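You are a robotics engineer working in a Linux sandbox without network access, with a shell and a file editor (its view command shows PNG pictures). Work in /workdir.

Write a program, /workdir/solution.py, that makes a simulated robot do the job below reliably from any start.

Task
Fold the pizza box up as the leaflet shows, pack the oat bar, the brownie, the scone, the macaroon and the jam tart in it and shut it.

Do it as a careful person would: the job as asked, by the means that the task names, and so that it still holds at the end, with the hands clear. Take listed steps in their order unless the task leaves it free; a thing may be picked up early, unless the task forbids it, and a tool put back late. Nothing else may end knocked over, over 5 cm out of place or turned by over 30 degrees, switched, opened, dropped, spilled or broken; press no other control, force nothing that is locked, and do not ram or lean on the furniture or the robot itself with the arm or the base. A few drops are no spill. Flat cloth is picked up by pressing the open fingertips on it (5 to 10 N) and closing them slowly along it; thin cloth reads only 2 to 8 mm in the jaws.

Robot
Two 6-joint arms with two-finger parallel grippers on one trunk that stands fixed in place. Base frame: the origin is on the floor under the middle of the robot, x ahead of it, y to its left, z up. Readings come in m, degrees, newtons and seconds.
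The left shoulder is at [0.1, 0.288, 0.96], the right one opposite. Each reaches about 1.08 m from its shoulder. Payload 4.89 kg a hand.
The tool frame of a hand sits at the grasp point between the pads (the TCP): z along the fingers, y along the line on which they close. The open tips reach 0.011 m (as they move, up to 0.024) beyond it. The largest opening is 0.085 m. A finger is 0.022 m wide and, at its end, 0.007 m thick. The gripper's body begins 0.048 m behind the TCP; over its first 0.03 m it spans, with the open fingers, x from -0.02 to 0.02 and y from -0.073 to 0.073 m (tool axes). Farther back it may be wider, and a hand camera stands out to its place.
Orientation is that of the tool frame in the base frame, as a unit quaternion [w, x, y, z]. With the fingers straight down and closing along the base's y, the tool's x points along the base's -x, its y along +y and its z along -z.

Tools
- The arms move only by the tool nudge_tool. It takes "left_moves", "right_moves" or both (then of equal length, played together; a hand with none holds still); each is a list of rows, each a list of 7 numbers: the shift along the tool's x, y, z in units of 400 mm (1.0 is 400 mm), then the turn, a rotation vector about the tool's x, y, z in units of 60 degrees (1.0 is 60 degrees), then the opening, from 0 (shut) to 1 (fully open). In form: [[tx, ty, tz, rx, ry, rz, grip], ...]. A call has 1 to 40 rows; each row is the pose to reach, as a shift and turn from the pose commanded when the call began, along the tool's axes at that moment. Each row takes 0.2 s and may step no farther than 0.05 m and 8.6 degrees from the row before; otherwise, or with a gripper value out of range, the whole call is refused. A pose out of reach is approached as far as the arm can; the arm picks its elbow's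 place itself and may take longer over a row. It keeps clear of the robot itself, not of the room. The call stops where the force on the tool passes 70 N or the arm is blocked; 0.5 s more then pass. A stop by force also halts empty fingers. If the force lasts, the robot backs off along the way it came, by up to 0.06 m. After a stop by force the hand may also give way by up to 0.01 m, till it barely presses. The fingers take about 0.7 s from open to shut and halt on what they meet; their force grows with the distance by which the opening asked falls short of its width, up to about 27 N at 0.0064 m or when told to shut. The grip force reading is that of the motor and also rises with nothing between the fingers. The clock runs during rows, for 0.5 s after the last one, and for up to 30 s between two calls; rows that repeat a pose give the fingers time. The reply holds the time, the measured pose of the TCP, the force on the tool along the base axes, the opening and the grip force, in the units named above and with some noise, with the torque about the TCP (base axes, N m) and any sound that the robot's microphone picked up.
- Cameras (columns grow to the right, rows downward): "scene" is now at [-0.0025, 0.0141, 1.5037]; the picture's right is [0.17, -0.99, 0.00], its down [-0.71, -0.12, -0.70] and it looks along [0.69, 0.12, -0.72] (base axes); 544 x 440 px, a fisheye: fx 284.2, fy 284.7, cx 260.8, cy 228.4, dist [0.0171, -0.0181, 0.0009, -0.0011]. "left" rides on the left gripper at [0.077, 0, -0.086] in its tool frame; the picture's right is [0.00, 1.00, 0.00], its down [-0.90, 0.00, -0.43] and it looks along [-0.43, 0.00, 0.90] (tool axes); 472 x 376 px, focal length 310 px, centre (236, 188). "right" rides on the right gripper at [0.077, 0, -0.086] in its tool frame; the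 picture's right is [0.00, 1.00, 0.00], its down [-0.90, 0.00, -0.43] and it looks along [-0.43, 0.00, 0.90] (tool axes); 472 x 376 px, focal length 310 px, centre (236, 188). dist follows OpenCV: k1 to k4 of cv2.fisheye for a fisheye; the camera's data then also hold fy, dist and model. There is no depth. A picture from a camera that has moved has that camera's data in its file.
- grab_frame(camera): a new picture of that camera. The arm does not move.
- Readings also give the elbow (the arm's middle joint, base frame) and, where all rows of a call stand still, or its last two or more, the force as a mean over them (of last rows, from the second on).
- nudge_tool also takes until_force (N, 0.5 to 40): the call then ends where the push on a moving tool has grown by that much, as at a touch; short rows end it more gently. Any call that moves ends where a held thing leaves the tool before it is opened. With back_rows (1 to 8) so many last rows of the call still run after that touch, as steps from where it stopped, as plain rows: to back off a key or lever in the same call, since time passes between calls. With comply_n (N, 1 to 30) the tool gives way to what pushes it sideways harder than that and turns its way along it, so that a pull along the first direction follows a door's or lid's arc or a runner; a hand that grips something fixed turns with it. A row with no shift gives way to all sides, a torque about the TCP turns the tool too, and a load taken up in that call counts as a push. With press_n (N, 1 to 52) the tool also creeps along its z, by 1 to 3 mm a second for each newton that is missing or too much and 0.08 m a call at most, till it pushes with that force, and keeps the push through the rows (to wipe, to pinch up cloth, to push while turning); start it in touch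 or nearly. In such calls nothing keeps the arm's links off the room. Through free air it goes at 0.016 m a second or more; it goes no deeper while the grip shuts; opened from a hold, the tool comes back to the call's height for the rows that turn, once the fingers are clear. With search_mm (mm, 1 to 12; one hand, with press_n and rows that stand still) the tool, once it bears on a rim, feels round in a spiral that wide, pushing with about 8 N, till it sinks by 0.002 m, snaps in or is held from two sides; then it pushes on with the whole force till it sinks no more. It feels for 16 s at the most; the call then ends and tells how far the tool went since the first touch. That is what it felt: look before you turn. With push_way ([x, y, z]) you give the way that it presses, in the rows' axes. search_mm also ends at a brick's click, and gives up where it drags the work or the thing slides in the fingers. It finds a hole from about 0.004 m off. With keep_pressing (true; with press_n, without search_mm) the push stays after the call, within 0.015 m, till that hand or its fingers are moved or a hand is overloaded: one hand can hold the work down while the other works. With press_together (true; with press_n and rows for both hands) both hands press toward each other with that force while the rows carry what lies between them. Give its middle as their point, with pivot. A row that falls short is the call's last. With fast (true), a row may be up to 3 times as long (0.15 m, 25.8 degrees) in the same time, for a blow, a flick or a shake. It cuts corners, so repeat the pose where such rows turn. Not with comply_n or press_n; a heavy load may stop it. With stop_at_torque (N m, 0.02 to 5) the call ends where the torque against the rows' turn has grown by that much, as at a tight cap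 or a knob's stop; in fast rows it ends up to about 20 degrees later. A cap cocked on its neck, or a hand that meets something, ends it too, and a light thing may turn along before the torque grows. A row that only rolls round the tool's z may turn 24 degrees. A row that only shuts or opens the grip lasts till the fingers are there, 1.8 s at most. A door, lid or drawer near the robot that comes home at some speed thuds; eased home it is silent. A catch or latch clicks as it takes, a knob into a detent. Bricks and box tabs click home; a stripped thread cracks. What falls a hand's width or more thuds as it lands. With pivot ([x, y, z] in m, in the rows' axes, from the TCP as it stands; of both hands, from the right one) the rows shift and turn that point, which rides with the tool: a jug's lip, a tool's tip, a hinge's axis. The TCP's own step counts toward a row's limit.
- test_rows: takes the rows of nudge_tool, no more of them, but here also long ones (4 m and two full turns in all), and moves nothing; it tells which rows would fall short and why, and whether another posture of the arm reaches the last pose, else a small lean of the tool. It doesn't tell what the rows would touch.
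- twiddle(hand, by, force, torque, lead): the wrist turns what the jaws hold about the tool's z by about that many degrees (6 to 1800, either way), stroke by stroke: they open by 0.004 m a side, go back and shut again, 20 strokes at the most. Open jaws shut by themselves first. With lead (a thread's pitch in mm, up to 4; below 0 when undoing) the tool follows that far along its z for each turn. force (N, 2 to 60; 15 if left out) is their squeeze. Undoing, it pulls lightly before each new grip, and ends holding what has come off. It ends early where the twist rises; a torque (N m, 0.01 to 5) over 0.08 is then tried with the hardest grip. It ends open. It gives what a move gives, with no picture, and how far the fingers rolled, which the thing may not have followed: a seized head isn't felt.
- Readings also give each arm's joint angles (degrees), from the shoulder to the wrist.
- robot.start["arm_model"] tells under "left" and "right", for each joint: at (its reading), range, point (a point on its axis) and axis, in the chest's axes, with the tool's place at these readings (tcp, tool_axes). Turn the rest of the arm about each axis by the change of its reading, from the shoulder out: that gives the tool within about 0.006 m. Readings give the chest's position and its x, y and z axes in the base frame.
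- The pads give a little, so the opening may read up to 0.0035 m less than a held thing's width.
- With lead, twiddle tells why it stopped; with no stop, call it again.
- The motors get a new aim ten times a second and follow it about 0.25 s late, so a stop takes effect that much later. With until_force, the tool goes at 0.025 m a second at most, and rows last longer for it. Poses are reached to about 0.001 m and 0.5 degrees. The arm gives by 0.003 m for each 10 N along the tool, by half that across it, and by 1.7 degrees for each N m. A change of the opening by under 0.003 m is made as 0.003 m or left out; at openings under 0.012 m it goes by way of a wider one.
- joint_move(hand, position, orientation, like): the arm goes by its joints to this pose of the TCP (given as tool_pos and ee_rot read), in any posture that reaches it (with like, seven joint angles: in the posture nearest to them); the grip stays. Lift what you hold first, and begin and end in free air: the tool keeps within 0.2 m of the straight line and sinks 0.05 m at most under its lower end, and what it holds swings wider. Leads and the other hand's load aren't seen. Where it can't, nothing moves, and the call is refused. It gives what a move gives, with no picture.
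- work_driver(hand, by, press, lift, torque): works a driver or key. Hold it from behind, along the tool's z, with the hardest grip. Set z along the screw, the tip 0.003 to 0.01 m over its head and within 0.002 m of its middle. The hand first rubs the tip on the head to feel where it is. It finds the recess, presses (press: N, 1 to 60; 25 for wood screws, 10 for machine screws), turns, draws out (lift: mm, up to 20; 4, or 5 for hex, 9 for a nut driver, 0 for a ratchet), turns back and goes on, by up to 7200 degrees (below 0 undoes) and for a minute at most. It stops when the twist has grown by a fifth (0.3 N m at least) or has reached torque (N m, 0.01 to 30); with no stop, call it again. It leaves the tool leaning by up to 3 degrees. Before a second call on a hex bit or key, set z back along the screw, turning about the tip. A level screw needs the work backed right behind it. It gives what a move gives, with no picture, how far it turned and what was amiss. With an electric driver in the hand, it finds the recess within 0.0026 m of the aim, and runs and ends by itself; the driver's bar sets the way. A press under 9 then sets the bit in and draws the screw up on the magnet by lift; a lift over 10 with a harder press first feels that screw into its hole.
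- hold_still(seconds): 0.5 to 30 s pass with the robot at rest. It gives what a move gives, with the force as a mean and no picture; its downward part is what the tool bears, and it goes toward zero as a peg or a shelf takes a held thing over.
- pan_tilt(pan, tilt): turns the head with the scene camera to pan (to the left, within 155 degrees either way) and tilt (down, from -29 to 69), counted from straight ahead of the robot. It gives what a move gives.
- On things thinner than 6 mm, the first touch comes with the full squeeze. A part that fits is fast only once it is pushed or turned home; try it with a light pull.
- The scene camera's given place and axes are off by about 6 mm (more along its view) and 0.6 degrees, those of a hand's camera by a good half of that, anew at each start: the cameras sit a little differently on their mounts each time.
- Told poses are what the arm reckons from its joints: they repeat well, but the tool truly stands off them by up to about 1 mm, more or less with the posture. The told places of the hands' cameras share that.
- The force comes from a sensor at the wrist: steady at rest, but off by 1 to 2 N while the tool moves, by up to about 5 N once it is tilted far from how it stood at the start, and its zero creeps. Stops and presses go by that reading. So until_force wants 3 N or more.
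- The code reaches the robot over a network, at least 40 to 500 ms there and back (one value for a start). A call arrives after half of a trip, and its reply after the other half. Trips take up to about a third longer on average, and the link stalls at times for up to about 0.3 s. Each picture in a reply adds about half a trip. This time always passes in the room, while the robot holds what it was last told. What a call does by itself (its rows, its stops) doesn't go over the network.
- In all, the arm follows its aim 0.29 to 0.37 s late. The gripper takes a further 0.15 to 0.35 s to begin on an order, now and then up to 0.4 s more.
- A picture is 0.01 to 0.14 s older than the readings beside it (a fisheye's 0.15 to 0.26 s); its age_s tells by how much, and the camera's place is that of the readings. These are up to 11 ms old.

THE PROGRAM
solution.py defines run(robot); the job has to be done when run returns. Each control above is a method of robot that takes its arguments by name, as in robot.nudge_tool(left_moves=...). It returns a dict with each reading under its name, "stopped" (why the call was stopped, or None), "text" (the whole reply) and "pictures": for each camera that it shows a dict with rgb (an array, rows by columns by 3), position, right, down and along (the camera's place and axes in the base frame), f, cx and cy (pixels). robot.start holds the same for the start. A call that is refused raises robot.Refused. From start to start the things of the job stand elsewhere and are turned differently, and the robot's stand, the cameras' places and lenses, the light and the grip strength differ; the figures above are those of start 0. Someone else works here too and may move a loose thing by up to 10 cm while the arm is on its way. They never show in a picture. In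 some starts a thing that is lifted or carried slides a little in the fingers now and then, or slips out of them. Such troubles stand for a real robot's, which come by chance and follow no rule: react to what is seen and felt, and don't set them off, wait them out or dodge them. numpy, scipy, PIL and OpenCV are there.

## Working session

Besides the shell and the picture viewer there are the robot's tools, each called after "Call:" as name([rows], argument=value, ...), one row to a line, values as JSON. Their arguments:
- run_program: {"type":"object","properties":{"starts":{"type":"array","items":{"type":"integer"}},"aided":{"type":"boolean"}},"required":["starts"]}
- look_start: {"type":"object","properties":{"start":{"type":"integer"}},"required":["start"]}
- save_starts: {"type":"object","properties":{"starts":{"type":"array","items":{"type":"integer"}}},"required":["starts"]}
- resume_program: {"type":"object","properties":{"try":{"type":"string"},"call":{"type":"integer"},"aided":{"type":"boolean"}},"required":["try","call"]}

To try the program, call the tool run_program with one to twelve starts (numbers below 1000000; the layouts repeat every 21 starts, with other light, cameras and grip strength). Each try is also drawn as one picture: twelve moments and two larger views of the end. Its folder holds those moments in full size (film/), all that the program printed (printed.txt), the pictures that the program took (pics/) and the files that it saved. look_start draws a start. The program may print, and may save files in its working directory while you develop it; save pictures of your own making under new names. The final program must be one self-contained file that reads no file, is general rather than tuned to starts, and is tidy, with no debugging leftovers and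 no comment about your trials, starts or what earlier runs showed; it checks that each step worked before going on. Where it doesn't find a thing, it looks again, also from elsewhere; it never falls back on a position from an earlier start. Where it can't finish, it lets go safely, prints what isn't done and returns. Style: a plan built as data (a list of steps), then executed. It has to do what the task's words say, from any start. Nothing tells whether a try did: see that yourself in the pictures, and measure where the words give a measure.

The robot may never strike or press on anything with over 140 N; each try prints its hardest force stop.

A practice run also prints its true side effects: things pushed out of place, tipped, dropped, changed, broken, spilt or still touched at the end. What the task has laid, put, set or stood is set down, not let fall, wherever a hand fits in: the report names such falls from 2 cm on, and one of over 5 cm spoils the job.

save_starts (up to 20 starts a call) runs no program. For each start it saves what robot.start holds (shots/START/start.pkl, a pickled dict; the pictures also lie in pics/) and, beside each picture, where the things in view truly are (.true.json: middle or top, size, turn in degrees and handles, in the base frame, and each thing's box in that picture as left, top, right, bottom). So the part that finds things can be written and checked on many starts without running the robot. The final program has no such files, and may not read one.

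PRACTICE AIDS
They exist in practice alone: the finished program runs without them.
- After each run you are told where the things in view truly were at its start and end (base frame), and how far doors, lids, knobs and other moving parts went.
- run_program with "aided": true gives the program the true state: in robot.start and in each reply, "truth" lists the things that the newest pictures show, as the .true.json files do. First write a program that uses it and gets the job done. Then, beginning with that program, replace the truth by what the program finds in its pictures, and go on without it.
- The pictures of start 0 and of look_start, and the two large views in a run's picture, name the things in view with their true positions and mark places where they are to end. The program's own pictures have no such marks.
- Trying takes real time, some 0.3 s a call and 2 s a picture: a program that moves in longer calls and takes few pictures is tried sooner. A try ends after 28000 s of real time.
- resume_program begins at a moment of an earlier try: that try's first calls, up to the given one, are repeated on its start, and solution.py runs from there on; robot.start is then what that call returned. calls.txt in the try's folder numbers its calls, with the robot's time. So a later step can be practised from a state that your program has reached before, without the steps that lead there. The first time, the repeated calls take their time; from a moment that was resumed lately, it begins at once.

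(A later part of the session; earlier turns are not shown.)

```bash
cd /workdir && awk '/== roll the front/{f=1} f' runs/051_start112/trace.txt | grep -vE "grab_frame|hold_still" | cut -c1-210 | head -42; for s in 111 114; do echo "-- $s"; grep -B9 -m1 "^!!" runs/051_start$s/trace.txt | cut -c1-200; done
```

```text
== roll the front wall over its ears and lock it
202 504.6 left join<travel<look<together n14  p[0.6903, 0.1079, 0.9335] F[1.2, 0.6, 0.1] w0.0849 g0.0 oF[-4.0, -1.0, 39.0]  
     true {'fw': 49, 'iw': 26}
     look 22 left ok moved [0.3 0.3] err [-0.1 -2. ] 0.1 
205 511.1 left join<travel<together<roll_wall n23  p[0.6123, 0.2151, 0.8682] F[0.2, -0.3, 0.0] w0.0396 g0.0 oF[-4.0, -1.0, 38.0]  
206 515.0 left roll_wall n16  p[0.6127, 0.1296, 0.8346] F[-0.5, 1.7, 1.8] w0.0399 g0.0 oF[-4.0, -1.0, 38.0]  
207 519.4 left roll_wall n19  p[0.6143, 0.1178, 0.8007] F[0.9, 2.2, 24.3] w0.0456 g17.6 oF[-3.0, -1.0, 38.0]  
208 526.3 left roll_wall n26  p[0.6128, 0.1308, 0.7944] F[2.0, -1.8, 7.7] w0.0141 g10.7 oF[-4.0, -1.0, 38.0]  
209 528.2 left roll_wall n4  p[0.6129, 0.1312, 0.7823] F[-0.1, 0.2, 0.0] w0.0129 g5.7 oF[-4.0, -1.0, 38.0] stopped in row 4 (left hand): the held thing left the tool; the commanded pose is now the measured one 
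210 529.3 left roll_wall n2  p[0.6127, 0.1314, 0.7821] F[-0.2, 1.2, 7.8] w0.0123 g5.3 oF[-3.0, -0.0, 38.0]  
211 531.1 left grip<roll_wall n1  p[0.6127, 0.1325, 0.7813] F[0.3, 3.9, 4.4] w0.0093 g37.9 oF[-3.0, -1.0, 38.0]  
   # rolled left -0.02 0.0093 [0.3 3.9 4.4]
212 532.7 right let_go<click_home<roll_wall n3  p[0.6389, 0.0072, 0.7823] F[0.0, 0.3, -0.2] w0.042 g0.0 oF[-1.0, -0.0, 2.0] stopped in row 3 (right hand): the held thing left the tool; the commanded pose is now
213 534.0 right let_go<click_home n3  p[0.6391, 0.0069, 0.8059] F[-0.3, -0.1, -0.2] w0.042 g0.0 oF[0.0, -0.0, -0.0]  
214 535.0 right rise<let_go<click_home n2  p[0.6385, 0.0068, 0.842] F[-0.3, 0.1, -0.1] w0.042 g0.0 oF[0.0, -0.0, -0.0]  
215 538.1 right join<click_home<roll_wall n12  p[0.7034, 0.1239, 0.8664] F[0.2, 0.1, 0.4] w0.0 g33.3 oF[-0.0, -0.0, 1.0]  
216 539.3 right click_home<roll_wall n3  p[0.7029, 0.124, 0.8245] F[-0.1, 0.1, 1.0] w0.0 g33.5 oF[0.0, 0.0, 1.0]  
217 541.4 left grip<click_home<roll_wall n3  p[0.6122, 0.1321, 0.7821] F[0.4, -0.3, -0.7] w0.0093 g37.9 oF[0.0, -0.0, 1.0]  
218 543.6 right press<click_home<roll_wall n8 {'press_n': 30, 'keep_pressing': True} p[0.704, 0.1241, 0.8191] F[-6.2, -4.5, 28.8] w0.0 g34.0 oF[2.0, 1.0, -4.0]  
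   # top 0 30 0.0028 0.0093 0
219 544.9 left grip<click_home<roll_wall n3  p[0.6125, 0.1324, 0.7813] F[2.6, 1.4, -3.4] w0.0093 g38.0 oF[-6.0, -5.0, 29.0]  
220 547.1 right press<click_home<roll_wall n8 {'press_n': 50, 'keep_pressing': True} p[0.7045, 0.1246, 0.8186] F[-12.5, -8.0, 50.3] w0.0 g33.4 oF[5.0, 2.0, -5.0]  
   # top 0 50 0.0023 0.0093 0
221 549.6 left grip<click_home<roll_wall n3  p[0.613, 0.1325, 0.7808] F[-0.1, 0.9, 0.1] w0.0111 g0.7 oF[-9.0, -4.0, 48.0]  ['heard: click, click']
222 552.0 right press<click_home<roll_wall n8 {'press_n': 52, 'keep_pressing': True} p[0.7078, 0.1225, 0.809] F[-0.8, -2.8, 5.1] w0.0009 g0.0 oF[1.0, 1.0, 0.0] stopped in row 8 (right hand): the force on the to
223 554.1 left grip<roll_wall n1  p[0.6136, 0.1334, 0.7813] F[0.7, 0.0, 0.1] w0.0345 g0.0 oF[-0.0, -0.0, 5.0]  
224 555.3 left rise<roll_wall n3  p[0.6131, 0.1336, 0.8432] F[0.5, -0.3, 0.0] w0.0345 g0.1 oF[-0.0, 0.0, 5.0]  
!! roll the front wall over its ears and lock it: the right hand was stopped: stopped in row 8 (right hand): the force on the tool passed its limit at 70 N (the readings are from after the stop); the commanded 
225 559.5 right back_out<withdraw n18  p[0.7027, 0.1252, 0.837] F[-0.6, 0.2, -0.3] w0.0 g0.0 oF[1.0, -0.0, 0.0]  
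226 560.4 right back_out<withdraw n1  p[0.703, 0.1251, 0.8384] F[-0.6, 0.1, -0.3] w0.0 g0.0 oF[0.0, -0.0, 0.0]  
227 563.8 left park<find_again n14  p[0.4262, 0.3223, 1.2398] F[0.0, 0.6, 0.0] w0.0345 g0.2 oF[-0.0, -0.0, 0.0]  
228 568.8 right park<find_again n21  p[0.4435, -0.4209, 1.242] F[-1.2, 0.5, 0.1] w0.0 g0.0 oF[0.0, -0.0, -0.0]  
229 569.9 pan_tilt head_view<find_again
232 574.6 left join<travel<look<find_again n13  p[0.5981, 0.0271, 0.9553] F[1.1, 0.4, 0.8] w0.0852 g0.0 oF[-1.0, 0.0, 0.0]  
     true {'fw': 90, 'wt': 94, 'iw': 86, 'ns': 90, 'nfe': 90, 'fs': 90, 'ffe': 90}
     look 24 left ok moved [ 3.5 -0.5] err [ -0.1 -30.4] 0.6 
235 577.0 left join<travel<look<slide n1  p[0.6031, 0.0278, 0.9569] F[1.4, 0.3, 0.5] w0.0852 g0.1 oF[-0.0, 0.0, -0.0]  
     look 25 left ok moved [-0.1  0. ] err [ -0.2 -30.4] 0.6 
238 581.4 left park<make_way<alone<slide n11  p[0.4262, 0.3221, 1.0393] F[0.4, 0.8, 0.3] w0.0852 g0.1 oF[0.0, 0.0, 0.0]  
239 588.9 right join<travel<alone<slide n34  p[0.5495, 0.0012, 0.854] F[-0.3, -0.3, 0.2] w0.0423 g0.1 oF[0.0, 1.0, 0.0]  
     glance right True 0.0
242 593.3 right slide n12 {'until_force': 5} p[0.5495, 0.0004, 0.7942] F[0.0, 0.7, -0.1] w0.0423 g0.0 oF[0.0, 0.0, 0.0]  
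-- 111
50 116.0 left lift_edge<fold_up n1  p[0.6145, 0.1122, 0.7698] F[1.0, 0.4, -0.5] w0.0 g20.1 oF[-4.0, -2.0, 40.0]  
51 118.4 left lift_edge<fold_up n11 {'until_force': 4} p[0.615, 0.1121, 0.7638] F[-0.2, 0.4, 0.3] w0.0 g20.1 oF[-3.0, -2.0, 40.0] stopped in row 9 (left hand): the force on the tool changed by as much
52 119.6 left lift_edge<fold_up n2  p[0.615, 0.1121, 0.7638] F[0.0, 0.4, 0.3] w0.0 g20.4 oF[-3.0, -2.0, 40.0]  
53 123.2 left lift_edge<fold_up n16 {'until_force': 4} p[0.626, 0.1116, 0.7636] F[-0.9, 0.4, 0.4] w0.0 g24.8 oF[-4.0, -2.0, 40.0] stopped in row 15 (left hand): the force on the tool changed by as muc
54 125.0 left lift_edge<fold_up n5  p[0.6264, 0.1116, 0.7637] F[-13.9, 1.1, 4.9] w0.0 g24.9 oF[-3.0, -1.0, 39.0]  
55 126.4 left lift_edge<fold_up n3  p[0.6265, 0.1115, 0.7639] F[-16.5, 1.2, 5.6] w0.0 g24.7 oF[-2.0, -2.0, 39.0]  
56 128.2 left along_arc<lift_edge<fold_up n5  p[0.6302, 0.1116, 0.7793] F[-13.5, 1.7, -2.5] w0.0 g24.9 oF[-1.0, -2.0, 39.0]  
   # pried near side left 13.9 11.1
57 129.3 left along_arc<lift_edge<fold_up n13  p[0.6329, 0.1121, 0.7805] F[0.8, -0.2, -0.5] w0.0 g20.3 oF[-0.0, -2.0, 3.0] stopped in row 3 (right hand): the force on the tool passed its limit at 70 N
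!! fold the near side up: the left hand was stopped: stopped in row 3 (right hand): the force on the tool passed its limit at 70 N (the readings are from after the stop); the commanded pose is now the
-- 114
41 105.5 left lift_edge<fold_up n3  p[0.6333, 0.1049, 0.7697] F[-0.1, -0.5, 0.5] w0.0 g21.4 oF[-7.0, -3.0, 40.0]  
42 108.3 left lift_edge<fold_up n11 {'until_force': 4} p[0.6335, 0.1051, 0.7638] F[-0.8, 0.0, 1.6] w0.0 g21.3 oF[-7.0, -3.0, 41.0] stopped in row 10 (left hand): the force on the tool changed by as mu
43 109.7 left lift_edge<fold_up n2  p[0.6336, 0.1051, 0.7638] F[-1.0, 0.2, 1.4] w0.0 g20.9 oF[-7.0, -3.0, 41.0]  
44 112.7 left lift_edge<fold_up n16 {'until_force': 4} p[0.6403, 0.104, 0.764] F[-2.2, 0.0, 0.5] w0.0 g17.8 oF[-7.0, -3.0, 40.0] stopped in row 11 (left hand): the force on the tool changed by as much
45 114.7 left lift_edge<fold_up n5  p[0.6408, 0.1039, 0.7641] F[-13.9, 3.9, 5.7] w0.0 g17.4 oF[-6.0, -2.0, 40.0]  
46 116.3 left lift_edge<fold_up n3  p[0.6422, 0.1039, 0.7642] F[-14.2, 3.9, 5.8] w0.0 g16.9 oF[-5.0, -3.0, 39.0]  
47 118.3 left along_arc<lift_edge<fold_up n5  p[0.6463, 0.103, 0.7793] F[-11.7, 4.9, -2.4] w0.0 g17.3 oF[-3.0, -2.0, 39.0]  
   # pried near side left 13.4 8.8
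48 119.7 left along_arc<lift_edge<fold_up n13  p[0.6495, 0.1022, 0.7823] F[-0.3, -0.2, 0.0] w0.0 g21.1 oF[-2.0, -2.0, 6.0] stopped in row 3 (right hand): the force on the tool passed its limit at 70 N
!! fold the near side up: the left hand was stopped: stopped in row 3 (right hand): the force on the tool passed its limit at 70 N (the readings are from after the stop); the commanded pose is now the
```

```bash
cd /workdir && ls && wc -l src/*.py && cat src/a_core.py
```

```text
__pycache__
build.sh
pics
runs
shots
solution.py
src
start0
tools
view
   333 src/a_core.py
   116 src/b_model.py
   322 src/b_sight.py
   480 src/c_motion.py
   281 src/d_fold.py
    94 src/dev.py
   208 src/e_lid.py
    21 src/exp.py
   324 src/f_pack.py
    79 src/g_plan.py
    29 src/res.py
  2287 total
import contextlib
import functools
import itertools
import math
from typing import NamedTuple

import cv2
import numpy as np
from scipy.ndimage import uniform_filter1d
from scipy.spatial.transform import Rotation

X, Y, Z = np.eye(3)
HANDS = ("left", "right")
OTHER = {"left": "right", "right": "left"}
TABLE_HEIGHT = 0.74     # of a usual table; the first guess for looking and feeling


class Failed(Exception):
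    """A step did not do what it should."""


class Blocked(Failed):
    """An arm met something, or would have."""


class NoWay(Failed):
    """No route was found that keeps clear of everything."""


class OutOfReach(Failed):
    """No way was found to do a stroke."""


class Slipped(Failed):
    """What was carried has left the fingers."""


# ---------------------------------------------------------------- geometry

def unit(v):
    v = np.asarray(v, float)
    return v / math.sqrt(v @ v)


def cross(a, b):
    return np.array([a[1] * b[2] - a[2] * b[1], a[2] * b[0] - a[0] * b[2], a[0] * b[1] - a[1] * b[0]])


def level(v):
    return unit([v[0], v[1], 0.0])


def turn(axis, degrees):
    return cv2.Rodrigues(unit(axis) * math.radians(degrees))[0]


def swing(u, w, degrees):
    """The pair u, w turned so that u goes toward w."""
    c, s = math.cos(math.radians(degrees)), math.sin(math.radians(degrees))
    return u * c + w * s, w * c - u * s


def axes(z, x):
    """Tool axes with the fingers along z and the camera as near to the side x as can be."""
    z = unit(z)
    x = unit(x - z * (x @ z))
    return np.stack([x, cross(z, x), z], 1)


def leaning(toward, degrees):
    """Direction of the fingers when the wrist leans from the upright toward a side."""
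    return -swing(Z, toward, degrees)[0]


def degrees_between(A, B):
    return math.degrees(Rotation.from_matrix(A.T @ B).magnitude())


class Pose(NamedTuple):
    p: np.ndarray
    R: np.ndarray
    grip: float = 0.0

    def shifted(self, by):
        return Pose(self.p + by, self.R, self.grip)

    def opened(self, grip):
        return Pose(self.p, self.R, grip)


class Block(NamedTuple):
    centre: np.ndarray
    R: np.ndarray
    half: np.ndarray
    rounding: float = 0.0


# ---------------------------------------------------------------- the arms' shape

SHOULDER = {"left": np.array([0.06, 0.42, 0.96]), "right": np.array([0.06, -0.42, 0.96])}
MIRROR = {"left": -1.0, "right": 1.0}
UPPER_ARM, FOREARM, STROKE = 0.425, 0.392, 0.085
ROLL_LIMIT = 168
FINGER_BALLS = 8


def tip_depth(grip):
    return 0.024 - 0.013 * grip ** 2.6


def tip_corners(R, grip=0.0):
    """Corners of the fingertips, seen from the TCP."""
    inner = STROKE / 2 * grip
    ys = (-inner - 0.007, -inner, inner, inner + 0.007)
    return np.array([[x, y, tip_depth(grip)] for x in (-0.011, 0.011) for y in ys]) @ R.T


def tip_reach(R, way, grip=0.0):
    return float((tip_corners(R, grip) @ way).max())


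def arm_joints(hand, p, z):
    """Places of the arm's joints and the wrist's axis for a tool at p along z; None if out of reach."""
    s = MIRROR[hand]
    flange = p - 0.242 * z
    out = flange - SHOULDER[hand]
    spread = math.hypot(out[0], out[1])
    if spread < 0.22:
        return None
    ahead, side = swing(X, Y, math.degrees(math.atan2(out[1], out[0]) - s * math.asin(0.134 / spread)))
    axis = cross(z, side)
    if axis @ axis < 0.1:
        return None
    axis = unit(axis)
    wrist = flange - 0.1 * axis
    forearm_end = wrist - s * 0.127 * side
    far, high = (forearm_end - SHOULDER[hand]) @ ahead, forearm_end[2] - SHOULDER[hand][2]
    bend = (far * far + high * high - UPPER_ARM ** 2 - FOREARM ** 2) / (2 * UPPER_ARM * FOREARM)
    if not -0.925 < bend < 0.965:
        return None
    pitch = math.atan2(far, high) - math.atan2(FOREARM * math.sqrt(1 - bend * bend), UPPER_ARM + FOREARM * bend)
    shoulder = SHOULDER[hand] + s * 0.138 * side
    elbow = shoulder + UPPER_ARM * (math.sin(pitch) * ahead + math.cos(pitch) * Z)
    return np.array([shoulder, elbow, elbow - s * 0.131 * side, forearm_end, wrist, flange]), axis


def roll_of(hand, pose):
    """Angle of the last joint; None if the pose is out of reach."""
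    arm = arm_joints(hand, pose.p, pose.R[:, 2])
    if arm is None:
        return None
    x, z = pose.R[:, 0], pose.R[:, 2]
    return math.degrees(math.atan2(x @ cross(arm[1], z), -x @ arm[1]))


def rolled_pose(hand, p, z, roll, grip):
    arm = arm_joints(hand, p, z)
    return arm and Pose(p, axes(z, swing(-arm[1], cross(arm[1], z), roll)[0]), grip)


def hand_balls(grip):
    """Balls (x, y, z, radius) that cover the gripper, in tool axes; the fingers' ends come first."""
    w, t = STROKE / 2 * grip, tip_depth(grip)
    fingers, links = [], []
    for s in (-1, 1):
        knuckle = np.array([0, s * (w + 0.017), t - 0.051])
        crank = np.array([0, s * (0.055 + 0.007 * grip), -0.064 - 0.024 * grip])
        fingers += [(x, s * (w + 0.0035), t - 0.004, 0.005) for x in (-0.007, 0.007)]
        fingers += [(0, s * (w + 0.005), t - 0.016, 0.011), (0, s * (w + 0.008), t - 0.033, 0.012)]
        links += [(*knuckle, 0.018), (*((knuckle + crank) / 2 + s * 0.004 * Y), 0.016), (*crank, 0.014),
                  (0, s * 0.022, -0.083, 0.026)]
    body = [(0, 0, -0.068, 0.028), (0.077, 0, -0.086, 0.021), (0.052, 0, -0.1, 0.013), (-0.042, 0, -0.088, 0.025)]
    body += [(0, 0, z, 0.041) for z in (-0.115, -0.15, -0.185, -0.22)]
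    return np.array(fingers + links + body)


def link_balls():
    """Each ball of the arm as a mix of its joints' places, and the balls' radii."""
    mix, radii, joint = [], [], np.eye(6)
    for k, (count, radius) in enumerate(((7, 0.06), (2, 0.062), (9, 0.045), (4, 0.045), (3, 0.045))):
        mix += [joint[k] * (1 - t) + joint[k + 1] * t for t in np.linspace(0, 1, count)]
        radii += [radius] * count
    caps = [1.2 * joint[4] - 0.2 * joint[5], 1.12 * joint[3] - 0.12 * joint[4]]
    return np.array(mix + caps), np.array(radii + [0.043, 0.045])


LINK_MIX, LINK_RADII = link_balls()


def balls(hand, pose):
    """Balls that cover the gripper and the arm; None if the pose is out of reach."""
    arm = arm_joints(hand, pose.p, pose.R[:, 2])
    if arm is None:
        return None
    gripper = hand_balls(pose.grip)
    gripper[:, :3] = pose.p + gripper[:, :3] @ pose.R.T
    return np.vstack([gripper, np.c_[LINK_MIX @ arm[0], LINK_RADII]])


def ball_gap(A, B):
    square = (A[:, :3] ** 2).sum(1)[:, None] + (B[:, :3] ** 2).sum(1) - 2 * A[:, :3] @ B[:, :3].T
    a, b = (radii + 0.004 * (radii > 0.042) for radii in (A[:, 3], B[:, 3]))
    return float((np.sqrt(np.maximum(square, 0)) - a[:, None] - b).min())


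def block_gap(A, blocks):
    if not blocks:
        return 1.0
    centre, R, half, rounding = (np.array(part) for part in zip(*blocks))
    out = np.abs((A[None, :, :3] - centre[:, None]) @ R) - half[:, None]
    distance = np.linalg.norm(np.maximum(out, 0), axis=2) + np.minimum(out.max(2), 0)
    return float((distance - rounding[:, None] - A[:, 3]).min())


# ---------------------------------------------------------------- driving the robot

class Rig:
    """Turns poses in the base frame into the robot's relative rows and keeps the last readings."""

    def __init__(self, robot):
        self.robot = robot
        self.reading = robot.start
        self.offset = {hand: np.zeros(3) for hand in HANDS}
        self.aim = {hand: self.measured(hand, min(1.0, self.width(hand) / STROKE)) for hand in HANDS}
        self.trail = {hand: [] for hand in HANDS}
        self.clicks = 0

    def measured(self, hand, grip=0.0):
        w, x, y, z = self.reading[hand + "_ee_rot"]
        return Pose(self.place(hand), Rotation.from_quat([x, y, z, w]).as_matrix(), grip)

    def place(self, hand):
        return np.array(self.reading[hand + "_tool_pos"], float) + self.offset[hand]

    def correct(self, hand, offset):
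        """Note by how much a tool stands off the place that its arm tells."""
        self.aim[hand] = self.aim[hand].shifted(offset - self.offset[hand])
        self.offset[hand] = offset

    def force(self, hand):
        return np.array(self.reading[hand + "_force"], float)

    def width(self, hand):
        return self.reading[hand + "_gripper_width"]

    def tip_height(self, hand):
        now = self.measured(hand)
        return now.p[2] - tip_reach(now.R, -Z, self.aim[hand].grip)

    def settle(self, hand):
        """In free air: take over the measured pose if stops or presses have shifted the commanded one."""
        aim = self.aim[hand]
        now = self.measured(hand, aim.grip)
        if np.linalg.norm(now.p - aim.p) > 0.0012 or degrees_between(now.R, aim.R) > 0.7:
            self.aim[hand] = now

    def take(self, reply):
        self.reading = reply
        self.clicks += sum(line.count("click") for line in reply["text"].splitlines() if line.startswith("heard"))

    def move(self, hand, poses, step=0.04, dwell=0, check=None, **options):
        """Go through the poses in straight lines. Returns whether a touch that was asked for ended it.
        With check, the grip stays as it is, and check is called whenever the load seems to have left it."""
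        rows, last = [], self.aim[hand]
        for pose in poses:
            twist = Rotation.from_matrix(last.R.T @ pose.R).as_rotvec()
            count = max(1, math.ceil(np.linalg.norm(pose.p - last.p) / step - 1e-6),
                        math.ceil(math.degrees(np.linalg.norm(twist)) / 8.2))
            grip = self.aim[hand].grip if check else pose.grip
            rows += [Pose(last.p + (pose.p - last.p) * t, last.R @ cv2.Rodrigues(twist * t)[0], grip)
                     for t in np.arange(1, count + 1) / count]
            last = pose
        rows += rows[-1:] * dwell
        for first in range(0, len(rows), 40):
            part, origin = rows[first:first + 40], self.aim[hand]
            moves = [[*(origin.R.T @ (p - origin.p) / 0.4).tolist(),
                      *(Rotation.from_matrix(origin.R.T @ R).as_rotvec(degrees=True) / 60).tolist(), float(grip)]
                     for p, R, grip in part]
            self.take(self.robot.nudge_tool(**{hand + "_moves": moves}, **options))
            why = self.reading["stopped"] or ("out of reach" in self.reading["text"] and "out of reach")
            if not why:
                self.aim[hand] = part[-1]
                self.trail[hand] += part
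                continue
            reached = min(range(len(part)), key=lambda k: np.linalg.norm(part[k].p - self.place(hand)))
            self.aim[hand] = now = self.measured(hand, part[reached].grip)
            self.trail[hand] += part[:reached]
            if "left the tool" in why:
                if check:
                    check()
                return self.move(hand, rows[first + reached:], step, check=check, **options)
            if "limit" in why:
                self.aim[OTHER[hand]] = self.measured(OTHER[hand], self.aim[OTHER[hand]].grip)
            if "blocked" in why or "reach" in why:
                raise Blocked(f"the {hand} hand was stopped: {why}")
            if "until_force" in options and "limit" not in why:
                self.aim[hand] = Pose(now.p, part[-1].R, now.grip)
                return True
            raise Failed(f"the {hand} hand was stopped: {why}")
        return False

    def shift(self, hand, by, **options):
        return self.move(hand, [self.aim[hand].shifted(by)], **options)

    def grip(self, hand, opening, **options):
        self.move(hand, [self.aim[hand].opened(opening)], **options)

    def grip_force(self, hand):
        forces = []
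        for _ in range(3):
            self.wait(0.5)
            forces.append(self.reading[hand + "_finger_force"])
        say("grip force", forces)
        return np.median(forces)

    def press(self, hand, newtons, rows=8, **options):
        push_way = (self.aim[hand].R.T @ -Z).tolist()
        self.move(hand, [self.aim[hand]] * rows, press_n=newtons, push_way=push_way, **options)

    def wait(self, seconds):
        self.take(self.robot.hold_still(seconds=seconds))

    def picture(self, camera):
        """A picture taken once arm and head have come to rest."""
        self.wait(0.6)
        return self.robot.grab_frame(camera=camera)["pictures"][camera]

    def back_out(self, hand, height):
        """Go back along the way the hand came until it is at this height."""
        if self.aim[hand].p[2] < height:
            way = list(itertools.takewhile(lambda pose: pose.p[2] < height, reversed(self.trail[hand])))
            self.move(hand, way[:120], step=0.02)
            self.shift(hand, max(height - self.aim[hand].p[2], 0) * Z, step=0.02)
```

```bash
cd /workdir && cat src/b_model.py
```

```text
# ---------------------------------------------------------------- the carton

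CARD = 0.003


class Panel(NamedTuple):
    parent: str
    crease: tuple      # middle of the crease on the flat blank
    outward: tuple
    outline: tuple     # corners as (along the crease, away from it)

    @property
    def length(self):
        return max(out for _, out in self.outline)


def both_ends(*half):
    return tuple(half) + tuple((-along, out) for along, out in reversed(half))


def carton_panels():
    """The blank: x leads away from the robot, y toward the front wall. Along a crease is outward turned left."""
    panels = {
        "base": Panel("", (0, -0.0965), (0, 1), both_ends((0.0915, 0), (0.0915, 0.193))),
        "front wall": Panel("base", (0, 0.0965), (0, 1), both_ends((0.0925, 0), (0.0925, 0.05))),
        "wall top": Panel("front wall", (0, 0.1465), (0, 1), both_ends((0.088, 0), (0.088, 0.007))),
        "inner wall": Panel("wall top", (0, 0.1535), (0, 1), both_ends((0.088, 0), (0.085, 0.047))),
        "back wall": Panel("base", (0, -0.0965), (0, -1), both_ends((0.0925, 0), (0.0925, 0.05))),
        "lid": Panel("back wall", (0, -0.1465), (0, -1), both_ends((0.087, 0), (0.087, 0.183))),
        "flap": Panel("lid", (0, -0.3295), (0, -1), both_ends((0.081, 0), (0.069, 0.041))),
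    }
    wing = ((-0.084, 0), (-0.0685, 0.0413), (0.038, 0.0413), (0.066, 0.027), (0.079, 0.014), (0.085, 0))
    for name, s in (("near", -1), ("far", 1)):
        side = f"{name} side"
        panels[side] = Panel("base", (s * 0.0915, 0), (s, 0), both_ends((0.093, 0), (0.093, 0.05)))
        panels[f"{name} wing"] = Panel("lid", (s * 0.087, -0.238), (s, 0), tuple((s * a, b) for a, b in wing))
        for end, e, length in (("front", 1, 0.059), ("back", -1, 0.058)):
            ear = ((-0.0225, 0), (-0.0225, length), (0.0125, length), (0.0225, length - 0.019), (0.0225, 0))
            panels[f"{name} {end} ear"] = Panel(side, (s * 0.117, e * 0.093), (0, e),
                                                tuple((-s * e * a, b) for a, b in ear))
    return panels


PANELS = carton_panels()


class Carton:
    """Where the carton lies and how far each crease is folded."""

    def __init__(self, centre, yaw, angles=None):
        self.centre, self.yaw = np.array(centre, float), yaw
        self.angles = {**dict.fromkeys(PANELS, 0.0), **(angles or {})}
        self.x, self.y = swing(X, Y, yaw)
        self.frames = {}

    def at(self, x, y, z=0.0):
        return self.centre + x * self.x + y * self.y + z * Z

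    def contains(self, point):
        return max(abs((point - self.centre) @ self.x), abs((point - self.centre) @ self.y)) < 0.092

    def folded(self, angles):
        return Carton(self.centre, self.yaw, {**self.angles, **angles})

    def placed(self, centre, yaw):
        return Carton(centre, yaw, self.angles)

    def frame(self, name):
        """Rotation and shift that take points of the flat blank to where this panel has them."""
        if not name:
            return np.stack([self.x, self.y, Z], 1), self.at(0, 0, CARD / 2)
        if name not in self.frames:
            panel = PANELS[name]
            R, t = self.frame(panel.parent)
            fold = turn(cross((*panel.outward, 0), Z), self.angles[name])
            pivot = np.array([*panel.crease, 0])
            self.frames[name] = R @ fold, t + R @ (pivot - fold @ pivot)
        return self.frames[name]

    def crease(self, name, along=0.0):
        """A point on a crease, the way its panel points while unfolded, and the way it folds."""
        panel = PANELS[name]
        R, t = self.frame(panel.parent)
        out, inner = R @ (*panel.outward, 0), R[:, 2]
        return t + R @ (*panel.crease, 0) + along * cross(inner, out), out, inner

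    def plate(self, name):
        """The middle of a panel's crease and its axes: along the crease, away from it, to its inner face."""
        point, out, inner = self.crease(name)
        away, face = swing(out, inner, self.angles[name])
        return point, cross(inner, out), away, face

    def corners(self, name):
        point, along, away, _ = self.plate(name)
        return point + np.array(PANELS[name].outline) @ [along, away]

    def blocks(self, without=()):
        """The panels that stand off the table."""
        found = []
        for name, panel in PANELS.items():
            point, along, away, face = self.plate(name)
            middle = point + away * panel.length / 2
            if name not in without and middle[2] > self.centre[2] + CARD:
                half = (max(abs(a) for a, _ in panel.outline), panel.length / 2, CARD / 2)
                found.append(Block(middle, np.stack([along, away, face], 1), np.array(half)))
        return found


def either(name, *angles):
    return [{name: angle} for angle in angles]


def with_children(name):
    return [name] + [n for child, panel in PANELS.items() if panel.parent == name for n in with_children(child)]
```

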